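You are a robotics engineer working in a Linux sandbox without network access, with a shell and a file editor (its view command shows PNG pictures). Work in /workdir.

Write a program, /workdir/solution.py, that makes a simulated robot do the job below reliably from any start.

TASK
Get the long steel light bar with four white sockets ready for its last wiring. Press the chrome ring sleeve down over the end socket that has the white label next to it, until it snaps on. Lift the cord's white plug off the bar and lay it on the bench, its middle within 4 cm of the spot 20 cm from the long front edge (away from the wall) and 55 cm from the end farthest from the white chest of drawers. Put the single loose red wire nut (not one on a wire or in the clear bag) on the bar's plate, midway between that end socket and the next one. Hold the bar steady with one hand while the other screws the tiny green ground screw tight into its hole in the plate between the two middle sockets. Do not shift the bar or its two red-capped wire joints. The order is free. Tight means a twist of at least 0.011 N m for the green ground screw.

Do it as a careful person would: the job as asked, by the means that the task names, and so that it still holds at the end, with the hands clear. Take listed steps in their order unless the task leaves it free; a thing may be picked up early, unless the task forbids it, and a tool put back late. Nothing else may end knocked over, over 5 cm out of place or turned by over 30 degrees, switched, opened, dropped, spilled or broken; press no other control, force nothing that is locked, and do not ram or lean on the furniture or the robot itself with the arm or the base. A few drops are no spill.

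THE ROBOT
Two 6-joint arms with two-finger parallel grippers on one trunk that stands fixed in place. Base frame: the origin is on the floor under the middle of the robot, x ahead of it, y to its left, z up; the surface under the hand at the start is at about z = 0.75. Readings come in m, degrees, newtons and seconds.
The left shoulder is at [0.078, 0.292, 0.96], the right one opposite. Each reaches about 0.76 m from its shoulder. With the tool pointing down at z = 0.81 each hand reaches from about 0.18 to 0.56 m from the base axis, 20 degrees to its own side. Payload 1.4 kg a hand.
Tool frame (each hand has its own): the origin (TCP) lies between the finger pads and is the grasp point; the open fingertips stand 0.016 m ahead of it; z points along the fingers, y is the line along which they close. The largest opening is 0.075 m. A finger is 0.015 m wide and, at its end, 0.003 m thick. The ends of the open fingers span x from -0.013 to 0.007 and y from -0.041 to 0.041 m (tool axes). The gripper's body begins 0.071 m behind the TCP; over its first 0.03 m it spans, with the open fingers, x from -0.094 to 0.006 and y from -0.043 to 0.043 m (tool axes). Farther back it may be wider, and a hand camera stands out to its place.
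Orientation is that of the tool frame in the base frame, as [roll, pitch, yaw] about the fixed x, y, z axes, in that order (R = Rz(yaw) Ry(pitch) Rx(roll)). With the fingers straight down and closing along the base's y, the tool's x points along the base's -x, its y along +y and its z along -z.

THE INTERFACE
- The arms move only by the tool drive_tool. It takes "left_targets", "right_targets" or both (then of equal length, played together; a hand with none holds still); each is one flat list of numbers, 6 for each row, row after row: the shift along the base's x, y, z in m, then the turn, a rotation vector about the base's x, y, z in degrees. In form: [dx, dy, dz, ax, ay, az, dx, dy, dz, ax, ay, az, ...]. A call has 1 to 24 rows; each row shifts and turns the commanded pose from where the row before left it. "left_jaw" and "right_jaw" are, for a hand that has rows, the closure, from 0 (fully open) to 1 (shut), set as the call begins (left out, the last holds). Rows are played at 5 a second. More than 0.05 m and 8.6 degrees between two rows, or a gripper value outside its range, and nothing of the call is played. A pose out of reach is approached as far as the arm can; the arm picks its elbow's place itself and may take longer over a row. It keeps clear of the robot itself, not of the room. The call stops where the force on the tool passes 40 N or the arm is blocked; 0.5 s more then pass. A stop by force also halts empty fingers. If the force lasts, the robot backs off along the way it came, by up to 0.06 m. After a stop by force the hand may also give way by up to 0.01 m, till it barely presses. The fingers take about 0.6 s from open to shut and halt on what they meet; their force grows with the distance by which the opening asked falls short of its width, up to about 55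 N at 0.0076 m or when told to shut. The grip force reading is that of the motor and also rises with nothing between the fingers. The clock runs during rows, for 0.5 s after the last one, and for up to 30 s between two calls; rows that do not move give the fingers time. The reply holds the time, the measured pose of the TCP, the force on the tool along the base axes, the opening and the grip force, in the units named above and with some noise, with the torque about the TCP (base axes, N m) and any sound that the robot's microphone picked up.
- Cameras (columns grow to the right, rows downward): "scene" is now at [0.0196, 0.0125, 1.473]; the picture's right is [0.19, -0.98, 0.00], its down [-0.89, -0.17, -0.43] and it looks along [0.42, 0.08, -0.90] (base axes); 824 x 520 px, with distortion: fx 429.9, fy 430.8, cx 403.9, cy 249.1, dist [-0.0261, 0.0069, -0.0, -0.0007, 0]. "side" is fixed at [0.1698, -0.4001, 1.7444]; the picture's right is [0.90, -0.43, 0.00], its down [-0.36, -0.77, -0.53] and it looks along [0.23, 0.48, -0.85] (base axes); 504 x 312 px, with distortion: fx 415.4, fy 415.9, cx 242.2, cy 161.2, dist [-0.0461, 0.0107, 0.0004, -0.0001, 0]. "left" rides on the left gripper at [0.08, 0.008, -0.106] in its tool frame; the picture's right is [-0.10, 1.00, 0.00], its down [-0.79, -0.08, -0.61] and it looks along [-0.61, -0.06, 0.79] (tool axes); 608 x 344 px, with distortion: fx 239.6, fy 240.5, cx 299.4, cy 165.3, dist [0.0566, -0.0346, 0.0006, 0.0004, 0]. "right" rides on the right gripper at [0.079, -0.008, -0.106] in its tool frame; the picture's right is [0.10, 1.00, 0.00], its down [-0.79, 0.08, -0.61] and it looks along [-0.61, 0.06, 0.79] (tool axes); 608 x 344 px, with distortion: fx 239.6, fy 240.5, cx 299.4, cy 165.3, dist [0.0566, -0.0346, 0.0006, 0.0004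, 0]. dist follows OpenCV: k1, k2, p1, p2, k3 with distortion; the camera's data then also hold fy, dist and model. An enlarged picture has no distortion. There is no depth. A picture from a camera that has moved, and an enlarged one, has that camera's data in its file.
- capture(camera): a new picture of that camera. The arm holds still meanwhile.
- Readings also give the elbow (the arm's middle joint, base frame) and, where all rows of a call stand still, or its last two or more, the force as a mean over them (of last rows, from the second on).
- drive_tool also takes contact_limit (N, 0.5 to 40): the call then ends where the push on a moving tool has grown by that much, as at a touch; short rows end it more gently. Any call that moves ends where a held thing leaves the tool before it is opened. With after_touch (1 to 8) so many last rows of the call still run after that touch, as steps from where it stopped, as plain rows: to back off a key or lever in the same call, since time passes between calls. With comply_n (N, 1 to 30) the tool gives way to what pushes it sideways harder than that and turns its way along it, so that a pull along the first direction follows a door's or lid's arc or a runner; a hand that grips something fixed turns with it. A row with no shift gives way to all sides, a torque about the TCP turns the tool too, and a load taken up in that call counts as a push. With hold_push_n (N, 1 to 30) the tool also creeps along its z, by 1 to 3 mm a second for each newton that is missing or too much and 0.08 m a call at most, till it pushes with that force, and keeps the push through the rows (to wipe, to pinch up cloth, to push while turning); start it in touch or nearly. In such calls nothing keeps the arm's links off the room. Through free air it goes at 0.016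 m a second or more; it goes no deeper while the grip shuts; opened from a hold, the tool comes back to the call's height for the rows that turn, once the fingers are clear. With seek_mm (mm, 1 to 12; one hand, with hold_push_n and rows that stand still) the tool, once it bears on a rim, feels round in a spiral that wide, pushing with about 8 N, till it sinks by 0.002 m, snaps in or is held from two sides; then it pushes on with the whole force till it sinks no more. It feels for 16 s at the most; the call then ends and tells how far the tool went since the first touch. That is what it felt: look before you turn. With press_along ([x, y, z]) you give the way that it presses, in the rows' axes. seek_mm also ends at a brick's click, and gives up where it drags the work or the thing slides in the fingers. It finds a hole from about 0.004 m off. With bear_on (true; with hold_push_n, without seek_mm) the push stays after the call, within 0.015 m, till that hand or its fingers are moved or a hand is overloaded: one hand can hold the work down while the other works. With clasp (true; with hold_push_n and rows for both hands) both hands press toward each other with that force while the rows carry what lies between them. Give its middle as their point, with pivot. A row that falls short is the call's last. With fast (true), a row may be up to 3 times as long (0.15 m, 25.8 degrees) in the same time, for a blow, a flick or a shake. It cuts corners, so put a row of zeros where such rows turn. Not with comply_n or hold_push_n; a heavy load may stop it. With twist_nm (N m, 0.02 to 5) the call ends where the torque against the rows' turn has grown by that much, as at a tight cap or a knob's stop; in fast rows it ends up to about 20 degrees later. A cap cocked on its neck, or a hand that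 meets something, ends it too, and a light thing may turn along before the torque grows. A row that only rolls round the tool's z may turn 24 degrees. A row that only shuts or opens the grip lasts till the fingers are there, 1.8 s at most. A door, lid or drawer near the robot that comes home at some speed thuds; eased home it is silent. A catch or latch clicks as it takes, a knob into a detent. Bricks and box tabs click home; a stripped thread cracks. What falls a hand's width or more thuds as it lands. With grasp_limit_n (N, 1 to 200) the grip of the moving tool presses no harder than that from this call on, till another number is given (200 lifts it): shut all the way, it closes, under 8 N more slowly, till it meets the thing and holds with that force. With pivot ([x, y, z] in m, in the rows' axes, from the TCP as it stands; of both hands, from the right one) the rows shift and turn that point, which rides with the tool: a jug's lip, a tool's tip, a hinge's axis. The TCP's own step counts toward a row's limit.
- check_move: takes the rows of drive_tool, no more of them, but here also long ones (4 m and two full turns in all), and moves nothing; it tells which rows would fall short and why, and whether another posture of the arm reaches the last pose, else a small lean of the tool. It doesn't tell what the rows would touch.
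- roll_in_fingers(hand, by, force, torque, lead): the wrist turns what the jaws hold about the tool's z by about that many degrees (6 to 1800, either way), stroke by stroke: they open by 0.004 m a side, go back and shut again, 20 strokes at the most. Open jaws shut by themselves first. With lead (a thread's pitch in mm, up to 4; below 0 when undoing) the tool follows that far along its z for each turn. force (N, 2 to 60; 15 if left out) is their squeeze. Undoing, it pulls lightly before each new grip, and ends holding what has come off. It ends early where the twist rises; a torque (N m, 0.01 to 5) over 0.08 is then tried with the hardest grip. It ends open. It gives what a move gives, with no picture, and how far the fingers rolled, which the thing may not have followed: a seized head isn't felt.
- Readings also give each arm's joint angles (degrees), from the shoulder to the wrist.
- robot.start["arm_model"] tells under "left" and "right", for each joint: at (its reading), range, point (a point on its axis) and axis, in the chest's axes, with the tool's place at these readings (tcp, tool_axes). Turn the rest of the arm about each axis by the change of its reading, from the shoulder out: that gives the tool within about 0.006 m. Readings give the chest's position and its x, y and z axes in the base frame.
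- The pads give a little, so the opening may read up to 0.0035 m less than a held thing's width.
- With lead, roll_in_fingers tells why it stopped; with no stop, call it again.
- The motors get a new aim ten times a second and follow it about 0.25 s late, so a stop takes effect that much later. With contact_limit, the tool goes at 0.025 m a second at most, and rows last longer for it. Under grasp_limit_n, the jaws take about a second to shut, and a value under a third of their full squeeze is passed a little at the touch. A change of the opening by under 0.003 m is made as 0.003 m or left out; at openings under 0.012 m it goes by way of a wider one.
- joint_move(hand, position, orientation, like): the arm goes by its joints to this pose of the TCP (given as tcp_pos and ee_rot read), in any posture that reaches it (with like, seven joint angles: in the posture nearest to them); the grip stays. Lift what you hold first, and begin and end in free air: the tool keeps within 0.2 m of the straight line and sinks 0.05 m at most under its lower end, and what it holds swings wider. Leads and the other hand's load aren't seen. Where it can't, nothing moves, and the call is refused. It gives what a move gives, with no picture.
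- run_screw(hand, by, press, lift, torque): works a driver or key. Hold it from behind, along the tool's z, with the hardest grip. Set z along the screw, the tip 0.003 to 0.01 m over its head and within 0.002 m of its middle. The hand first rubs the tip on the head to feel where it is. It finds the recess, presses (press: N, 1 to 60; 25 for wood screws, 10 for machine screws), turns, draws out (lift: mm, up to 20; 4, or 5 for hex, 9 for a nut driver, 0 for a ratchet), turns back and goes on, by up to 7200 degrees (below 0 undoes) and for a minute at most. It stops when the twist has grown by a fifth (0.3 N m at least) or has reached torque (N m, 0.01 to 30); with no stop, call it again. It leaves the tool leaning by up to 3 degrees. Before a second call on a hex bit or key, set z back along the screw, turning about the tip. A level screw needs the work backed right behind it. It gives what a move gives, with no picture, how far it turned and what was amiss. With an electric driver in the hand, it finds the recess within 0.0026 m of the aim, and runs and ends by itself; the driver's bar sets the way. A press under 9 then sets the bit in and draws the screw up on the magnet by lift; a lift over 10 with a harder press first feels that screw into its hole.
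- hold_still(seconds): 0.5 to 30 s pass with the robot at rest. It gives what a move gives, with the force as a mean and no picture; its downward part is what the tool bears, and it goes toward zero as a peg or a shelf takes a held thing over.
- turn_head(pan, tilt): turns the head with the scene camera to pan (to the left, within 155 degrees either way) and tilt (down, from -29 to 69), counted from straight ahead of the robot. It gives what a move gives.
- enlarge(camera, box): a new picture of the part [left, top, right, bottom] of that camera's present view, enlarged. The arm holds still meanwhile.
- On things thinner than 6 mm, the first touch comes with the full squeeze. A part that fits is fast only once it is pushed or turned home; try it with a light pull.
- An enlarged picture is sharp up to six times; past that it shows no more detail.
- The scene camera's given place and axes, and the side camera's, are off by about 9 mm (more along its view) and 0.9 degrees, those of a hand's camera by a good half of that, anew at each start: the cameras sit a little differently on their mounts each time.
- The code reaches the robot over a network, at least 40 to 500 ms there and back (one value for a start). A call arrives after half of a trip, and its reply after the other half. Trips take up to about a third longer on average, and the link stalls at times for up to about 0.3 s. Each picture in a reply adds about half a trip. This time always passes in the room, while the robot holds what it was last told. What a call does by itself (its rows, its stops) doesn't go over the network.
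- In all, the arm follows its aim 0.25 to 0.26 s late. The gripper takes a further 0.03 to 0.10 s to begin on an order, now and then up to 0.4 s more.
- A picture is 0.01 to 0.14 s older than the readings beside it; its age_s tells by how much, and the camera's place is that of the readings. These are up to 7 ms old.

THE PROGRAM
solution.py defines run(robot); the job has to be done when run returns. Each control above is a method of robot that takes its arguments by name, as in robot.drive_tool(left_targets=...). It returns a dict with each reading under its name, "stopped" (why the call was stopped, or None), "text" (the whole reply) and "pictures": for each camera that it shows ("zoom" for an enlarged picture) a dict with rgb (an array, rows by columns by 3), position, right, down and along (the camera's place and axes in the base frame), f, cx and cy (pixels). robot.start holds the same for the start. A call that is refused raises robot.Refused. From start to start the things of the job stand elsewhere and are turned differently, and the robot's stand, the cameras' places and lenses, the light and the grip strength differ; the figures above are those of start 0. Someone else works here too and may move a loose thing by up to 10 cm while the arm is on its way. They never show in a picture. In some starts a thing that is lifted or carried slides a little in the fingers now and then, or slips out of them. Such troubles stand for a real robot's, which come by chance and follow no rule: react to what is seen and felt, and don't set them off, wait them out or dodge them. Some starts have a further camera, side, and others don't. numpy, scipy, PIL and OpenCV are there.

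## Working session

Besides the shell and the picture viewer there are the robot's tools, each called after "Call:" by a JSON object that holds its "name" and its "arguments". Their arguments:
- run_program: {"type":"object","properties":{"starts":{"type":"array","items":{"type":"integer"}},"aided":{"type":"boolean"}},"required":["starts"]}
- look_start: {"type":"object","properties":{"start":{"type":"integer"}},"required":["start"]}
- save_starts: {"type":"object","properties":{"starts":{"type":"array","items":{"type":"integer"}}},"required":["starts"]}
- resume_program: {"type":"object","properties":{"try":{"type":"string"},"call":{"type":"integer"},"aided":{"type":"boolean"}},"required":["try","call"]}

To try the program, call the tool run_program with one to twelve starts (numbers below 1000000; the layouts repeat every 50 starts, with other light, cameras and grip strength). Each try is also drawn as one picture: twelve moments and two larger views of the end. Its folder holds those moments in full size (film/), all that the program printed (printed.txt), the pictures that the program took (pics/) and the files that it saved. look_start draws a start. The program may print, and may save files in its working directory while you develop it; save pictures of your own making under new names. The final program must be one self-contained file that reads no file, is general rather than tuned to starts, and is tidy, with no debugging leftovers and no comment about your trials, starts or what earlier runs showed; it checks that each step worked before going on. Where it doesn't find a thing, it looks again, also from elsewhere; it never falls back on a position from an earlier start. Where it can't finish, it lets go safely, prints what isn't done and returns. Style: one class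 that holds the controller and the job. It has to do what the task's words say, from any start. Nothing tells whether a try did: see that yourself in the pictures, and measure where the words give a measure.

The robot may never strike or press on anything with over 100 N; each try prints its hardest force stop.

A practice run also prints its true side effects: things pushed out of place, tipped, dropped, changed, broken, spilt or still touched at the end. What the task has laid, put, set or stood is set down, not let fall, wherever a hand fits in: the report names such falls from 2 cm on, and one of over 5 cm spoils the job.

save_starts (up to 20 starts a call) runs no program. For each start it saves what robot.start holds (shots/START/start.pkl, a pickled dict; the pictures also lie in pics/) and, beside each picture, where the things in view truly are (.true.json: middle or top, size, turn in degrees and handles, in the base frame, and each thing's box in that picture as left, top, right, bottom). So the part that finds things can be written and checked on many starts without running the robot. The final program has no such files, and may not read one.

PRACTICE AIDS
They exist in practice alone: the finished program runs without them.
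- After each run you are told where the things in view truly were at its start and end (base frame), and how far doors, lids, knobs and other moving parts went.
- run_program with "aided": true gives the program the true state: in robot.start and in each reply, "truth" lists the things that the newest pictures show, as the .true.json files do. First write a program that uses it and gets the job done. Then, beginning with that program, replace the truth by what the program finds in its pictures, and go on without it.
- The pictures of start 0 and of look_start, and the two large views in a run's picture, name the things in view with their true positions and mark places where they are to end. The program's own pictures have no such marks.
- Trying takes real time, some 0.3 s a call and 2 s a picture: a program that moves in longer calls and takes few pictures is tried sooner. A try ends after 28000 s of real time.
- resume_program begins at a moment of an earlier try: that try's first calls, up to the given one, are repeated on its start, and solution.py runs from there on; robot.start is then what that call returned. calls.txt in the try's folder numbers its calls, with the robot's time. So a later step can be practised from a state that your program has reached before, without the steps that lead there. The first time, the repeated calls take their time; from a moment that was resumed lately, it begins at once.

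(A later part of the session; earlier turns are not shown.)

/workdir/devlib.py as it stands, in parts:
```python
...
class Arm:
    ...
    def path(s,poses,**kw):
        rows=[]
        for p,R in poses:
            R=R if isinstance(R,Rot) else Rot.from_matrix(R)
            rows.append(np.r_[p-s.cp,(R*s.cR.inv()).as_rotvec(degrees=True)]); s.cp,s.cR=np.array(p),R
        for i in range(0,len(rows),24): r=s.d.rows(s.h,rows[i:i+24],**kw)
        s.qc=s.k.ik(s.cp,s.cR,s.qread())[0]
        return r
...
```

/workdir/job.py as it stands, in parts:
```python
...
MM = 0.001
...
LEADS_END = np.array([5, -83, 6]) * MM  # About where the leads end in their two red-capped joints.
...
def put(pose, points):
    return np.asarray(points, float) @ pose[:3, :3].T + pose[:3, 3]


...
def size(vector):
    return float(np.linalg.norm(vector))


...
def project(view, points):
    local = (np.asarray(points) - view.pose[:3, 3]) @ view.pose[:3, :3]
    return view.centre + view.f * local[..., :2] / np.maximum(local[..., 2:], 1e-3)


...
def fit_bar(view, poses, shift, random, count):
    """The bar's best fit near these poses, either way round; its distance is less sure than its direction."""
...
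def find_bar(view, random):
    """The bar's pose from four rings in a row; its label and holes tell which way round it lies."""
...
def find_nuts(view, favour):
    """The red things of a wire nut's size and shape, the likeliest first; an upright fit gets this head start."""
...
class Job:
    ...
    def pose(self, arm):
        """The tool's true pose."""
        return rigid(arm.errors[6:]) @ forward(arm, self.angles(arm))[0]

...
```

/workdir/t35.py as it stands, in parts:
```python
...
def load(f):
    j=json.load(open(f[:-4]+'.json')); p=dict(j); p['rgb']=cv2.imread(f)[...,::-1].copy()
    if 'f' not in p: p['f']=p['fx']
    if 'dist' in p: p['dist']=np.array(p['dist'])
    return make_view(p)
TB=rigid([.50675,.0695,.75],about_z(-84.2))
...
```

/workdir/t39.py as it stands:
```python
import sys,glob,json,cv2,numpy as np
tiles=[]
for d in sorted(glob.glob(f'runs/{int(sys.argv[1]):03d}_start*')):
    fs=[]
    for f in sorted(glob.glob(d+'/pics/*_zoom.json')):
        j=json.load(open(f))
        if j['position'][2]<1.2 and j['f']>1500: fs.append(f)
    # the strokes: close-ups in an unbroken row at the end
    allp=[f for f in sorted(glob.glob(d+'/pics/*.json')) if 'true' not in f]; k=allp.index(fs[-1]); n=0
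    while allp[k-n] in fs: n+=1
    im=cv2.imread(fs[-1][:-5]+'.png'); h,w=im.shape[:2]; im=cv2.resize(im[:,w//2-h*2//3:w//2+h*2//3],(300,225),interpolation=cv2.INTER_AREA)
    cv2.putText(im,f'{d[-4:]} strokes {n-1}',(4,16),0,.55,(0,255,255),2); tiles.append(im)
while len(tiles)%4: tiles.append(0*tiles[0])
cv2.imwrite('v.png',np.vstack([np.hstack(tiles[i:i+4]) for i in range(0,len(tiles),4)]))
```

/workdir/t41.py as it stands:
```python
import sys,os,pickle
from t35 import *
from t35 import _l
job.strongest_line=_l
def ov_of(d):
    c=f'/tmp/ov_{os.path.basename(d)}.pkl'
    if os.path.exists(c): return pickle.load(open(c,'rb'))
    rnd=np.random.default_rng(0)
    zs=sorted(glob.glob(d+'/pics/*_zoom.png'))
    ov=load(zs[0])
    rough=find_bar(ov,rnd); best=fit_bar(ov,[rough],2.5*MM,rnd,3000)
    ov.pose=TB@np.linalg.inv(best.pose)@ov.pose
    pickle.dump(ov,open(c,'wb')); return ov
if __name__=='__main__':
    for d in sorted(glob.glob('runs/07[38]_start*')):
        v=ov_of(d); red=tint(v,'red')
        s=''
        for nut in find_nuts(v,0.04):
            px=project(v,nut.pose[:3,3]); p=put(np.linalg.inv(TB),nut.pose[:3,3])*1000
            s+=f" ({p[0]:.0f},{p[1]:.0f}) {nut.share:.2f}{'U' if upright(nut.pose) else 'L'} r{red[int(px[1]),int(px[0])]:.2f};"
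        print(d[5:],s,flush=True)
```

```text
truly, parts that move: fourth lampholder turns from -2 (shut) to 2 (open) degrees: 0 at the start, 0 to 0 on the way, -0 at the end; second lampholder turns from -2 (shut) to 2 (open) degrees: 0 at the start, 0 to 0 on the way, 0 at the end; first lampholder turns from -2 (shut) to 2 (open) degrees: 0 at the start, 0 to 0 on the way, 0 at the end; third lampholder turns from -2 (shut) to 2 (open) degrees: 0 at the start, 0 to 0 on the way, 0 at the end; reset button slides from 0 (shut) to 3 (open) mm: -0 at the start, -0 to -0 on the way, -0 at the end; desk lamp arm turns from 0 (shut) to 40 (open) degrees: -0 at the start, -0 to -0 on the way, -0 at the end; desk lamp swivel turns from -60 (shut) to 60 (open) degrees: 0 at the start, 0 to 0 on the way, 0 at the end; desk lamp shade turns from 0 (shut) to 30 (open) degrees: -0 at the start, -0 to -0 on the way, -0 at the end

start 6936: the program ran to its end; ended at 984 s after 512 calls; force stops 0; side effects: none; picture: runs/079_start6936/film.png
truly, at the start (base frame, m): fourth lampholder middle [0.529, -0.147, 0.767], turned to 0.0 degrees (shut -2.0, open 2.0); extension cord plug middle [0.506, -0.038, 0.76], turned -121.0 degrees; bench top top [0.46, -0.11, 0.75], turned -90.0 degrees; spare wire nut middle [0.368, -0.159, 0.762], turned -68.0 degrees; light bar last gap top [0.514, -0.076, 0.752], turned -84.0 degrees; vanity light bar middle [0.507, 0.069, 0.76], turned -84.0 degrees; plug-in lampholder middle [0.49, -0.645, 0.803], turned -90.0 degrees; reset button middle [0.48, -0.684, 0.792], slid to -0.0 (shut 0.0, open 0.003); power block switch middle [0.49, -0.742, 0.794], turned to -12.0 degrees (shut -12.0, open 12.0); wire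 nut middle [0.418, 0.044, 0.757], turned -152.0 degrees; wire nut middle [0.428, 0.068, 0.757], turned -127.0 degrees; battery cap middle [0.574, -0.527, 0.759], turned 99.0 degrees; voltage pen middle [0.585, -0.6, 0.759], turned 99.0 degrees; outlet tester middle [0.578, -0.441, 0.763], turned -107.0 degrees; neutral cord tail middle [0.431, -0.015, 0.753]; live cord tail middle [0.447, 0.001, 0.753]
truly, at the end (base frame, m): fourth lampholder middle [0.528, -0.147, 0.767], turned to -0.0 degrees (shut -2.0, open 2.0); extension cord plug middle [0.304, 0.194, 0.758], turned 151.0 degrees; bench top top [0.46, -0.11, 0.75], turned -90.0 degrees; spare wire nut middle [0.519, -0.075, 0.764], turned -67.0 degrees; light bar last gap top [0.513, -0.075, 0.752], turned -84.0 degrees; vanity light bar middle [0.506, 0.07, 0.76], turned -84.0 degrees; globe bulb middle [0.473, 0.451, 0.791], turned -92.0 degrees; blister pack lid middle [0.509, 0.421, 0.812], turned -2.0 degrees; globe bulb middle [0.509, 0.391, 0.791], turned 88.0 degrees; bulb blister pack middle [0.509, 0.421, 0.771], turned -2.0 degrees; first lampholder middle [0.484, 0.286, 0.767], turned to 0.0 degrees (shut -2.0, open 2.0); plug-in lampholder middle [0.49, -0.645, 0.803], turned -90.0 degrees; outlet tester middle [0.578, -0.441, 0.763], turned -107.0 degrees; battery cap middle [0.574, -0.527, 0.759], turned 99.0 degrees; voltage pen middle [0.585, -0.6, 0.759], turned 99.0 degrees; desk lamp arm middle [0.655, 0.374, 1.119], turned to -0.0 degrees (shut 0.0, open 40.0)
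truly, parts that move: fourth lampholder turns from -2 (shut) to 2 (open) degrees: 0 at the start, 0 to 0 on the way, -0 at the end; reset button slides from 0 (shut) to 3 (open) mm: -0 at the start, -0 to -0 on the way, -0 at the end; power block switch turns from -12 (shut) to 12 (open) degrees: -12 at the start, -12 to -12 on the way, -12 at the end; first lampholder turns from -2 (shut) to 2 (open) degrees: 0 at the start, 0 to 0 on the way, 0 at the end; desk lamp swivel turns from -60 (shut) to 60 (open) degrees: 0 at the start, 0 to 0 on the way, 0 at the end; desk lamp arm turns from 0 (shut) to 40 (open) degrees: -0 at the start, -0 to -0 on the way, -0 at the end; second lampholder turns from -2 (shut) to 2 (open) degrees: 0 at the start, 0 to 0 on the way, 0 at the end; third lampholder turns from -2 (shut) to 2 (open) degrees: 0 at the start, 0 to 0 on the way, 0 at the end

start 7039: the program ran to its end; ended at 1070 s after 575 calls; force stops 0; side effects: none; picture: runs/079_start7039/film.png
truly, at the start (base frame, m): fourth lampholder middle [0.529, -0.097, 0.767], turned to 0.0 degrees (shut -2.0, open 2.0); extension cord plug middle [0.506, 0.012, 0.76], turned -121.0 degrees; bench top top [0.46, -0.06, 0.75], turned -90.0 degrees; spare wire nut middle [0.37, -0.062, 0.762], turned 16.0 degrees; light bar last gap top [0.514, -0.026, 0.752], turned -84.0 degrees; vanity light bar middle [0.507, 0.119, 0.76], turned -84.0 degrees; wire nut middle [0.428, 0.118, 0.757], turned -127.0 degrees; wire nut middle [0.418, 0.094, 0.757], turned -152.0 degrees; white wire splice middle [0.423, 0.085, 0.757], turned -152.0 degrees; second lampholder middle [0.499, 0.192, 0.767], turned to 0.0 degrees (shut -2.0, open 2.0); white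 lead middle [0.494, 0.066, 0.78]; black lead middle [0.501, 0.062, 0.784]; live cord tail middle [0.447, 0.051, 0.753]; neutral cord tail middle [0.431, 0.035, 0.753]; third lampholder middle [0.514, 0.047, 0.767], turned to 0.0 degrees (shut -2.0, open 2.0); split cord end middle [0.438, -0.012, 0.752], turned -90.0 degrees
truly, at the end (base frame, m): fourth lampholder middle [0.528, -0.097, 0.767], turned to -0.0 degrees (shut -2.0, open 2.0); extension cord plug middle [0.303, 0.241, 0.758], turned 156.0 degrees; bench top top [0.46, -0.06, 0.75], turned -90.0 degrees; spare wire nut middle [0.52, -0.026, 0.764], turned 10.0 degrees; light bar last gap top [0.514, -0.025, 0.752], turned -84.0 degrees; vanity light bar middle [0.508, 0.12, 0.76], turned -84.0 degrees; globe bulb middle [0.473, 0.501, 0.791], turned -92.0 degrees; blister pack lid middle [0.509, 0.471, 0.812], turned -2.0 degrees; globe bulb middle [0.509, 0.441, 0.791], turned 88.0 degrees; bulb blister pack middle [0.509, 0.471, 0.771], turned -2.0 degrees; plug-in lampholder middle [0.49, -0.595, 0.803], turned -90.0 degrees; first lampholder middle [0.487, 0.336, 0.767], turned to -0.0 degrees (shut -2.0, open 2.0); battery cap middle [0.574, -0.477, 0.759], turned 99.0 degrees; outlet tester middle [0.578, -0.391, 0.763], turned -107.0 degrees; voltage pen middle [0.585, -0.55, 0.759], turned 99.0 degrees; second lampholder middle [0.501, 0.192, 0.767], turned to -0.0 degrees (shut -2.0, open 2.0)
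truly, parts that move: fourth lampholder turns from -2 (shut) to 2 (open) degrees: 0 at the start, 0 to 0 on the way, -0 at the end; second lampholder turns from -2 (shut) to 2 (open) degrees: 0 at the start, 0 to 0 on the way, -0 at the end; third lampholder turns from -2 (shut) to 2 (open) degrees: 0 at the start, 0 to 0 on the way, -0 at the end; first lampholder turns from -2 (shut) to 2 (open) degrees: 0 at the start, 0 to 0 on the way, -0 at the end; reset button slides from 0 (shut) to 3 (open) mm: -0 at the start, -0 to -0 on the way, -0 at the end; power block switch turns from -12 (shut) to 12 (open) degrees: -12 at the start, -12 to -12 on the way, -12 at the end; desk lamp arm turns from 0 (shut) to 40 (open) degrees: -0 at the start, -0 to -0 on the way, -0 at the end; desk lamp swivel turns from -60 (shut) to 60 (open) degrees: 0 at the start, 0 to 0 on the way, 0 at the end

start 7147: the program ran to its end; ended at 1024 s after 534 calls; force stops 0; side effects: none; picture: runs/079_start7147/film.png
truly, at the start (base frame, m): fourth lampholder middle [0.529, -0.147, 0.767], turned to 0.0 degrees (shut -2.0, open 2.0); extension cord plug middle [0.506, -0.038, 0.76], turned -121.0 degrees; bench top top [0.46, -0.11, 0.75], turned -90.0 degrees; spare wire nut middle [0.341, -0.168, 0.762], turned -133.0 degrees; light bar last gap top [0.514, -0.076, 0.752], turned -84.0 degrees; vanity light bar middle [0.507, 0.069, 0.76], turned -84.0 degrees; wire nut middle [0.428, 0.068, 0.757], turned -127.0 degrees; second lampholder middle [0.499, 0.142, 0.767], turned to 0.0 degrees (shut -2.0, open 2.0); wire nut middle [0.418, 0.044, 0.757], turned -152.0 degrees; first lampholder middle [0.485, 0.286, 0.767], turned to 0.0 degrees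 (shut -2.0, open 2.0); white lead middle [0.494, 0.016, 0.78]; black lead middle [0.501, 0.012, 0.784]; live cord tail middle [0.447, 0.001, 0.753]; neutral cord tail middle [0.431, -0.015, 0.753]; third lampholder middle [0.514, -0.003, 0.767], turned to 0.0 degrees (shut -2.0, open 2.0); globe bulb middle [0.509, 0.391, 0.791], turned 88.0 degrees
truly, at the end (base frame, m): fourth lampholder middle [0.528, -0.148, 0.767], turned to -0.0 degrees (shut -2.0, open 2.0); extension cord plug middle [0.31, 0.196, 0.758], turned 149.0 degrees; bench top top [0.46, -0.11, 0.75], turned -90.0 degrees; spare wire nut middle [0.518, -0.076, 0.764], turned -131.0 degrees; light bar last gap top [0.513, -0.077, 0.752], turned -85.0 degrees; vanity light bar middle [0.507, 0.068, 0.76], turned -85.0 degrees; globe bulb middle [0.473, 0.451, 0.791], turned -92.0 degrees; blister pack lid middle [0.509, 0.421, 0.812], turned -2.0 degrees; globe bulb middle [0.509, 0.391, 0.791], turned 88.0 degrees; bulb blister pack middle [0.509, 0.421, 0.771], turned -2.0 degrees; first lampholder middle [0.486, 0.285, 0.767], turned to 0.0 degrees (shut -2.0, open 2.0); plug-in lampholder middle [0.49, -0.645, 0.803], turned -90.0 degrees; outlet tester middle [0.578, -0.441, 0.763], turned -107.0 degrees; battery cap middle [0.574, -0.527, 0.759], turned 99.0 degrees; desk lamp swivel middle [0.676, 0.502, 1.062], turned to 0.0 degrees (shut -60.0, open 60.0); desk lamp arm middle [0.655, 0.374, 1.119], turned to -0.0 degrees (shut 0.0, open 40.0)
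truly, parts that move: fourth lampholder turns from -2 (shut) to 2 (open) degrees: 0 at the start, 0 to 0 on the way, -0 at the end; second lampholder turns from -2 (shut) to 2 (open) degrees: 0 at the start, 0 to 0 on the way, 0 at the end; first lampholder turns from -2 (shut) to 2 (open) degrees: 0 at the start, 0 to 0 on the way, 0 at the end; third lampholder turns from -2 (shut) to 2 (open) degrees: 0 at the start, 0 to 0 on the way, 0 at the end; reset button slides from 0 (shut) to 3 (open) mm: -0 at the start, -0 to -0 on the way, -0 at the end; desk lamp swivel turns from -60 (shut) to 60 (open) degrees: 0 at the start, 0 to 0 on the way, 0 at the end; desk lamp arm turns from 0 (shut) to 40 (open) degrees: -0 at the start, -0 to -0 on the way, -0 at the end

start 7202: the program ran to its end; ended at 1160 s after 567 calls; force stops 0; side effects: none; picture: runs/079_start7202/film.png
truly, at the start (base frame, m): fourth lampholder middle [0.529, -0.197, 0.767], turned to 0.0 degrees (shut -2.0, open 2.0); extension cord plug middle [0.506, -0.088, 0.76], turned -121.0 degrees; bench top top [0.46, -0.16, 0.75], turned -90.0 degrees; spare wire nut middle [0.344, -0.197, 0.762], turned 1.0 degrees; light bar last gap top [0.514, -0.126, 0.752], turned -84.0 degrees; vanity light bar middle [0.507, 0.019, 0.76], turned -84.0 degrees; wire nut middle [0.418, -0.006, 0.757], turned -152.0 degrees; wire nut middle [0.428, 0.018, 0.757], turned -127.0 degrees; neutral cord tail middle [0.431, -0.065, 0.753]; live cord tail middle [0.447, -0.049, 0.753]; white lead middle [0.494, -0.034, 0.78]; black lead middle [0.501, -0.038, 0.784]; second lampholder middle [0.499, 0.092, 0.767], turned to 0.0 degrees (shut -2.0, open 2.0); split cord end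 middle [0.438, -0.112, 0.752], turned -90.0 degrees; extension cord middle [0.442, -0.112, 0.754]; third lampholder middle [0.514, -0.053, 0.767], turned to 0.0 degrees (shut -2.0, open 2.0)
truly, at the end (base frame, m): fourth lampholder middle [0.527, -0.197, 0.767], turned to -0.0 degrees (shut -2.0, open 2.0); extension cord plug middle [0.306, 0.152, 0.758], turned 140.0 degrees; bench top top [0.46, -0.16, 0.75], turned -90.0 degrees; spare wire nut middle [0.521, -0.125, 0.764], turned -3.0 degrees; light bar last gap top [0.513, -0.125, 0.752], turned -85.0 degrees; vanity light bar middle [0.507, 0.02, 0.76], turned -85.0 degrees; globe bulb middle [0.473, 0.401, 0.791], turned -92.0 degrees; blister pack lid middle [0.509, 0.371, 0.812], turned -2.0 degrees; globe bulb middle [0.509, 0.341, 0.791], turned 88.0 degrees; bulb blister pack middle [0.509, 0.371, 0.771], turned -2.0 degrees; first lampholder middle [0.486, 0.236, 0.767], turned to 0.0 degrees (shut -2.0, open 2.0); outlet tester middle [0.578, -0.491, 0.763], turned -107.0 degrees; plug-in lampholder middle [0.49, -0.695, 0.803], turned -90.0 degrees; battery cap middle [0.574, -0.577, 0.759], turned 99.0 degrees; desk lamp swivel middle [0.676, 0.452, 1.062], turned to 0.0 degrees (shut -60.0, open 60.0); chrome socket sleeve middle [0.527, -0.197, 0.783], turned -77.0 degrees
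truly, parts that move: fourth lampholder turns from -2 (shut) to 2 (open) degrees: 0 at the start, 0 to 0 on the way, -0 at the end; second lampholder turns from -2 (shut) to 2 (open) degrees: 0 at the start, 0 to 0 on the way, 0 at the end; third lampholder turns from -2 (shut) to 2 (open) degrees: 0 at the start, 0 to 0 on the way, 0 at the end; first lampholder turns from -2 (shut) to 2 (open) degrees: 0 at the start, 0 to 0 on the way, 0 at the end; desk lamp swivel turns from -60 (shut) to 60 (open) degrees: 0 at the start, 0 to 0 on the way, 0 at the end; desk lamp arm turns from 0 (shut) to 40 (open) degrees: -0 at the start, -0 to -0 on the way, -0 at the end

start 7328: the program ran to its end; ended at 1119 s after 567 calls; force stops 0; side effects: none; picture: runs/079_start7328/film.png
truly, at the start (base frame, m): fourth lampholder middle [0.529, -0.147, 0.767], turned to 0.0 degrees (shut -2.0, open 2.0); extension cord plug middle [0.506, -0.038, 0.76], turned -121.0 degrees; bench top top [0.46, -0.11, 0.75], turned -90.0 degrees; spare wire nut middle [0.382, -0.165, 0.762], turned -19.0 degrees; light bar last gap top [0.514, -0.076, 0.752], turned -84.0 degrees; vanity light bar middle [0.507, 0.069, 0.76], turned -84.0 degrees; wire nut middle [0.418, 0.044, 0.757], turned -152.0 degrees; wire nut middle [0.428, 0.068, 0.757], turned -127.0 degrees; neutral cord tail middle [0.431, -0.015, 0.753]; live cord tail middle [0.447, 0.001, 0.753]; white lead middle [0.494, 0.016, 0.78]; second lampholder middle [0.499, 0.142, 0.767], turned to 0.0 degrees (shut -2.0, open 2.0); black lead middle [0.501, 0.012, 0.784]; split cord end middle [0.438, -0.062, 0.752], turned -90.0 degrees; extension cord middle [0.442, -0.062, 0.754]; third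 lampholder middle [0.514, -0.003, 0.767], turned to 0.0 degrees (shut -2.0, open 2.0)
truly, at the end (base frame, m): fourth lampholder middle [0.53, -0.148, 0.767], turned to -0.0 degrees (shut -2.0, open 2.0); extension cord plug middle [0.31, 0.195, 0.758], turned 149.0 degrees; bench top top [0.46, -0.11, 0.75], turned -90.0 degrees; spare wire nut middle [0.52, -0.076, 0.764], turned -16.0 degrees; light bar last gap top [0.515, -0.076, 0.752], turned -84.0 degrees; vanity light bar middle [0.508, 0.069, 0.76], turned -84.0 degrees; globe bulb middle [0.473, 0.451, 0.791], turned -92.0 degrees; blister pack lid middle [0.509, 0.421, 0.812], turned -2.0 degrees; globe bulb middle [0.509, 0.391, 0.791], turned 88.0 degrees; bulb blister pack middle [0.509, 0.421, 0.771], turned -2.0 degrees; first lampholder middle [0.487, 0.285, 0.767], turned to 0.0 degrees (shut -2.0, open 2.0); outlet tester middle [0.578, -0.441, 0.763], turned -107.0 degrees; battery cap middle [0.574, -0.527, 0.759], turned 99.0 degrees; voltage pen middle [0.585, -0.6, 0.759], turned 99.0 degrees; desk lamp arm middle [0.655, 0.374, 1.119], turned to -0.0 degrees (shut 0.0, open 40.0); desk lamp swivel middle [0.676, 0.502, 1.062], turned to 0.0 degrees (shut -60.0, open 60.0)
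truly, parts that move: fourth lampholder turns from -2 (shut) to 2 (open) degrees: 0 at the start, 0 to 0 on the way, -0 at the end; second lampholder turns from -2 (shut) to 2 (open) degrees: 0 at the start, 0 to 0 on the way, 0 at the end; third lampholder turns from -2 (shut) to 2 (open) degrees: 0 at the start, 0 to 0 on the way, -0 at the end; first lampholder turns from -2 (shut) to 2 (open) degrees: 0 at the start, 0 to 0 on the way, 0 at the end; reset button slides from 0 (shut) to 3 (open) mm: -0 at the start, -0 to -0 on the way, -0 at the end; desk lamp arm turns from 0 (shut) to 40 (open) degrees: -0 at the start, -0 to -0 on the way, -0 at the end; desk lamp swivel turns from -60 (shut) to 60 (open) degrees: 0 at the start, 0 to 0 on the way, 0 at the end; desk lamp shade turns from 0 (shut) to 30 (open) degrees: -0 at the start, -0 to -0 on the way, -0 at the end
```

```bash
cd /workdir && cat runs/079_start*/printed.txt | head; python3 t39.py 79 && cp v.png v2.png; cat > t45.py <<'E'
import sys
from t41 import *
tiles=[]
for d in sorted(glob.glob(f'runs/{int(sys.argv[1]):03d}_start*')):
    zs=[f for f in sorted(glob.glob(d+'/pics/*_zoom.png')) if json.load(open(f[:-4]+'.json'))['position'][2]>1.3]
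    rnd=np.random.default_rng(0)
    first=load(zs[0]); b0=fit_bar(first,[find_bar(first,rnd)],2.5*MM,rnd,3000).pose
    W=TB@np.linalg.inv(b0)
    def nuts(f):
        v=load(f); v.pose=W@v.pose
        return v,sorted([put(np.linalg.inv(TB),n.pose[:3,3])[:2]*1000 for n in find_nuts(v,.04) if size(put(np.linalg.inv(TB),n.pose[:3,3])-LEADS_END)<.05],key=lambda p:p[0])
    last_wide=[f for f in zs if json.load(open(f[:-4]+'.json'))['f']<1100][-1]
    _,a=nuts(zs[0]); _,b=nuts(last_wide)
    print(d[-4:],'joints moved',[round(size(p-q),1) for p,q in zip(a,b)],end='; ')
    v,_=nuts(zs[-1]); c=project(v,put(TB,[.185,0,.02])).astype(int)
    im=cv2.getRectSubPix(v.rgb[...,::-1].copy(),(int(v.f*.19),int(v.f*.1425)),tuple(map(float,c)))
    im=cv2.resize(im,(300,225),interpolation=cv2.INTER_AREA); cv2.putText(im,d[-4:],(4,16),0,.55,(0,255,255),2); tiles.append(im)
while len(tiles)%4: tiles.append(0*tiles[0])
cv2.imwrite('v.png',np.vstack([np.hstack(tiles[i:i+4]) for i in range(0,len(tiles),4)]))
E
python3 t45.py 79
```

```text
6232 joints moved [1.9, 0.9]; 6308 joints moved [1.8, 2.3]; 6445 joints moved [1.1, 0.8]; 6513 joints moved [1.7, 1.8]; 6618 joints moved [1.1, 1.4]; 6724 joints moved [2.2, 2.2]; 6830 joints moved [1.2, 0.6]; 6936 joints moved [2.2, 2.7]; 7039 joints moved [2.1, 1.4]; 7147 joints moved [1.5, 1.9]; 7202 joints moved [1.6, 0.1]; 7328 joints moved [0.4, 0.9]; 
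```

View /workdir/v2.png

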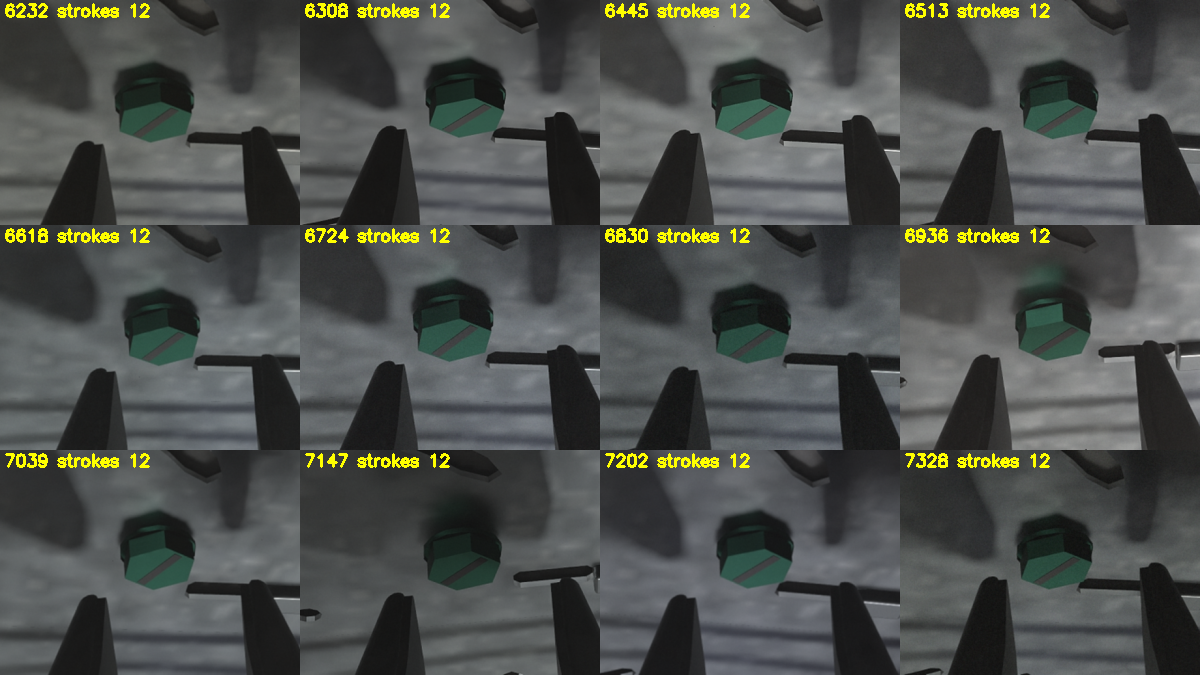

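View /workdir/v.png

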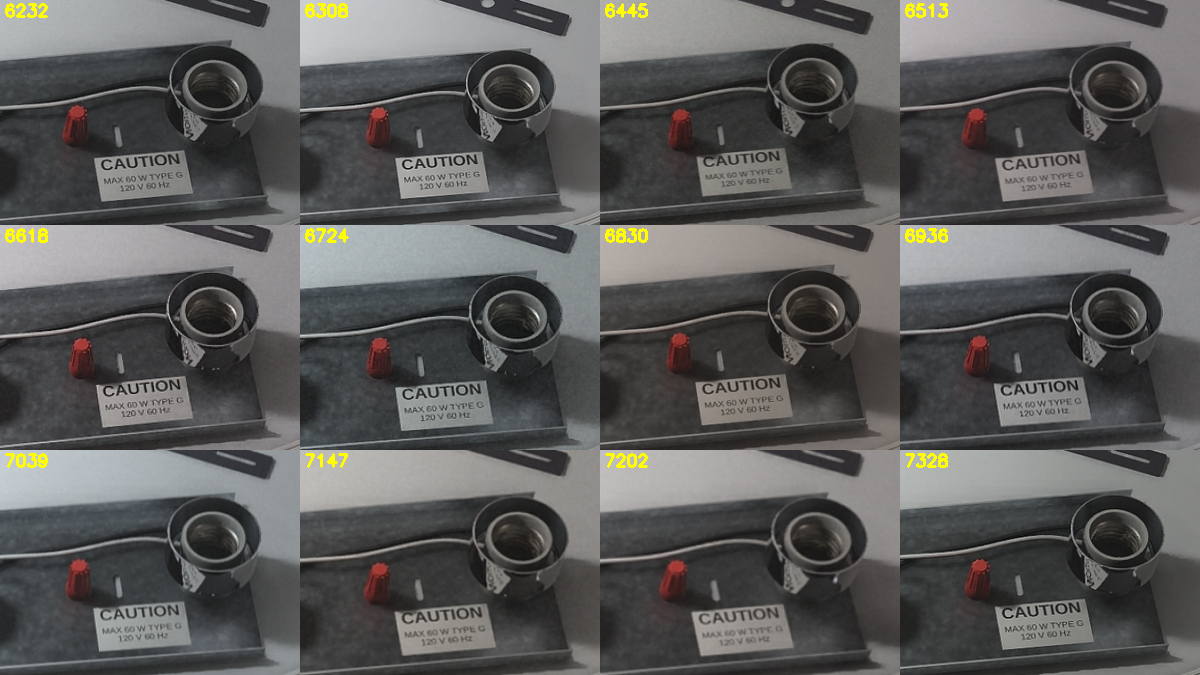

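```bash
cd /workdir && cat > t46.py <<'E'
import glob,json,os,sys
for d in sorted(glob.glob(f'runs/{int(sys.argv[1]):03d}_start*')):
    st=''
    for f in sorted(glob.glob(d+'/pics/*.json')):
        j=json.load(open(f)); n=int(os.path.basename(f)[:3]); F=j.get('f',j.get('fx')); p=j['position']
        if n<20: continue
        z=F/240
        st+=f' {n}' if p[2]>1.3 else '.' if z<1.2 else 'S' if z>7 else 'z'
    print(d[-4:],st.replace('S'*13,'T'))
E
python3 t46.py 79
```

```text
6232  23z. 30 31.z.z.z 74.z.z. 113z.... 131.zS.z.zSSSSSS.S...T 522.z.z.z.z..z 585.z.z. 637
6308  23z. 30 31.z.z.z 72.z.z. 113z.... 137.zS.z.zSSSS.S...T 457.z.z.z.z..z 519.z.z. 565
6445  22z. 30 31.z.z.z 69.z.z. 112z.... 139.zS.z.zSSSSSSSSSS.S...T 571.z.z.z.z..z 633.z.z. 668
6513  23z. 30 31.z.z.z 71.z.z. 113z.... 133.zS.z.zSSSSSSSSS.S...T 552.z.z.z.z..z 618.z.z. 672
6618  23z. 30 31.z.z.z 70.z.z. 110z.... 130.zS.z.zSSSSS.S...T 470.z.z.z.z..z 530.z.z. 563
6724  23z. 30 31.z.z.z 70.z.z 95.z.z. 133z.... 151.zS.z.zSSSSSS.S...T 489.z.z.z.z..z 546.z.z. 589
6830  23z. 30 31.z.z.z 70.z.z. 110z.... 132.zS.z.zSSSS.S...T 469.z.z.z.z..z 524.z.z. 569
6936  23z. 30 31.z.z.z 71.z.z. 109z.... 128.zS.z.zSSSSS.S...T 463.z.z.z.z..z 523.z.z. 565
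7039  22z. 29 30.z.z.z 70.z.z. 113z.... 135.zS.z.zSSSSSSSS.S...T 533.z.z.z.z..z 597.z.z. 629
7147  21z. 28 29.z.z.z 67.z.z. 103z.... 123.zS.z.zSSSSSS.S...T 478.z.z.z.z..z 543.z.z. 586
7202  23z. 31 32.z.z.z 70.z.z. 121z.... 148.zS.z.zSSSS.S......T 522.z.z.z.z..z 581.z.z. 623
7328  23z. 31 32.z.z.z 72.z.z. 115z.... 139.zS.z.zSSSSSSS.S...T 533.z.z.z.z..z 598.z.z. 625
```

```bash
cd /workdir && cat > t47.py <<'E'
import sys,glob,cv2,numpy as np,os
d,a,b=sys.argv[1],int(sys.argv[2]),int(sys.argv[3]); tiles=[]
for f in sorted(glob.glob(d+'/pics/*.png')):
    n=int(os.path.basename(f)[:3])
    if a<=n<=b and (len(sys.argv)<5 or sys.argv[4] in f):
        im=cv2.resize(cv2.imread(f),(400,240),interpolation=cv2.INTER_AREA); cv2.putText(im,str(n),(4,16),0,.55,(0,255,255),2); tiles.append(im)
tiles=tiles[:12]
while len(tiles)%3: tiles.append(0*tiles[0])
cv2.imwrite('v.png',np.vstack([np.hstack(tiles[i:i+3]) for i in range(0,len(tiles),3)]))
E
python3 t47.py runs/079_start6724 70 110 zoom; sed -n 62,90p runs/079_start6724/calls.txt | tr '\n' ';'
```

```text
62 138.9 s enlarge;63 143.5 s drive_tool;64 145.4 s drive_tool;65 146.8 s drive_tool;66 149.5 s drive_tool;67 151.2 s drive_tool;68 152.6 s drive_tool;69 154.4 s hold_still;70 156.0 s drive_tool;71 157.5 s drive_tool;72 159.2 s drive_tool;73 162.7 s drive_tool;74 162.8 s enlarge;75 169.6 s drive_tool;76 171.6 s drive_tool;77 171.8 s capture;78 172.4 s enlarge;79 175.3 s drive_tool;80 177.1 s drive_tool;81 178.6 s drive_tool;82 178.8 s capture;83 179.5 s enlarge;84 183.2 s drive_tool;85 185.1 s drive_tool;86 186.6 s drive_tool;87 188.1 s drive_tool;88 190.8 s drive_tool;89 192.4 s drive_tool;90 193.9 s drive_tool;
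```

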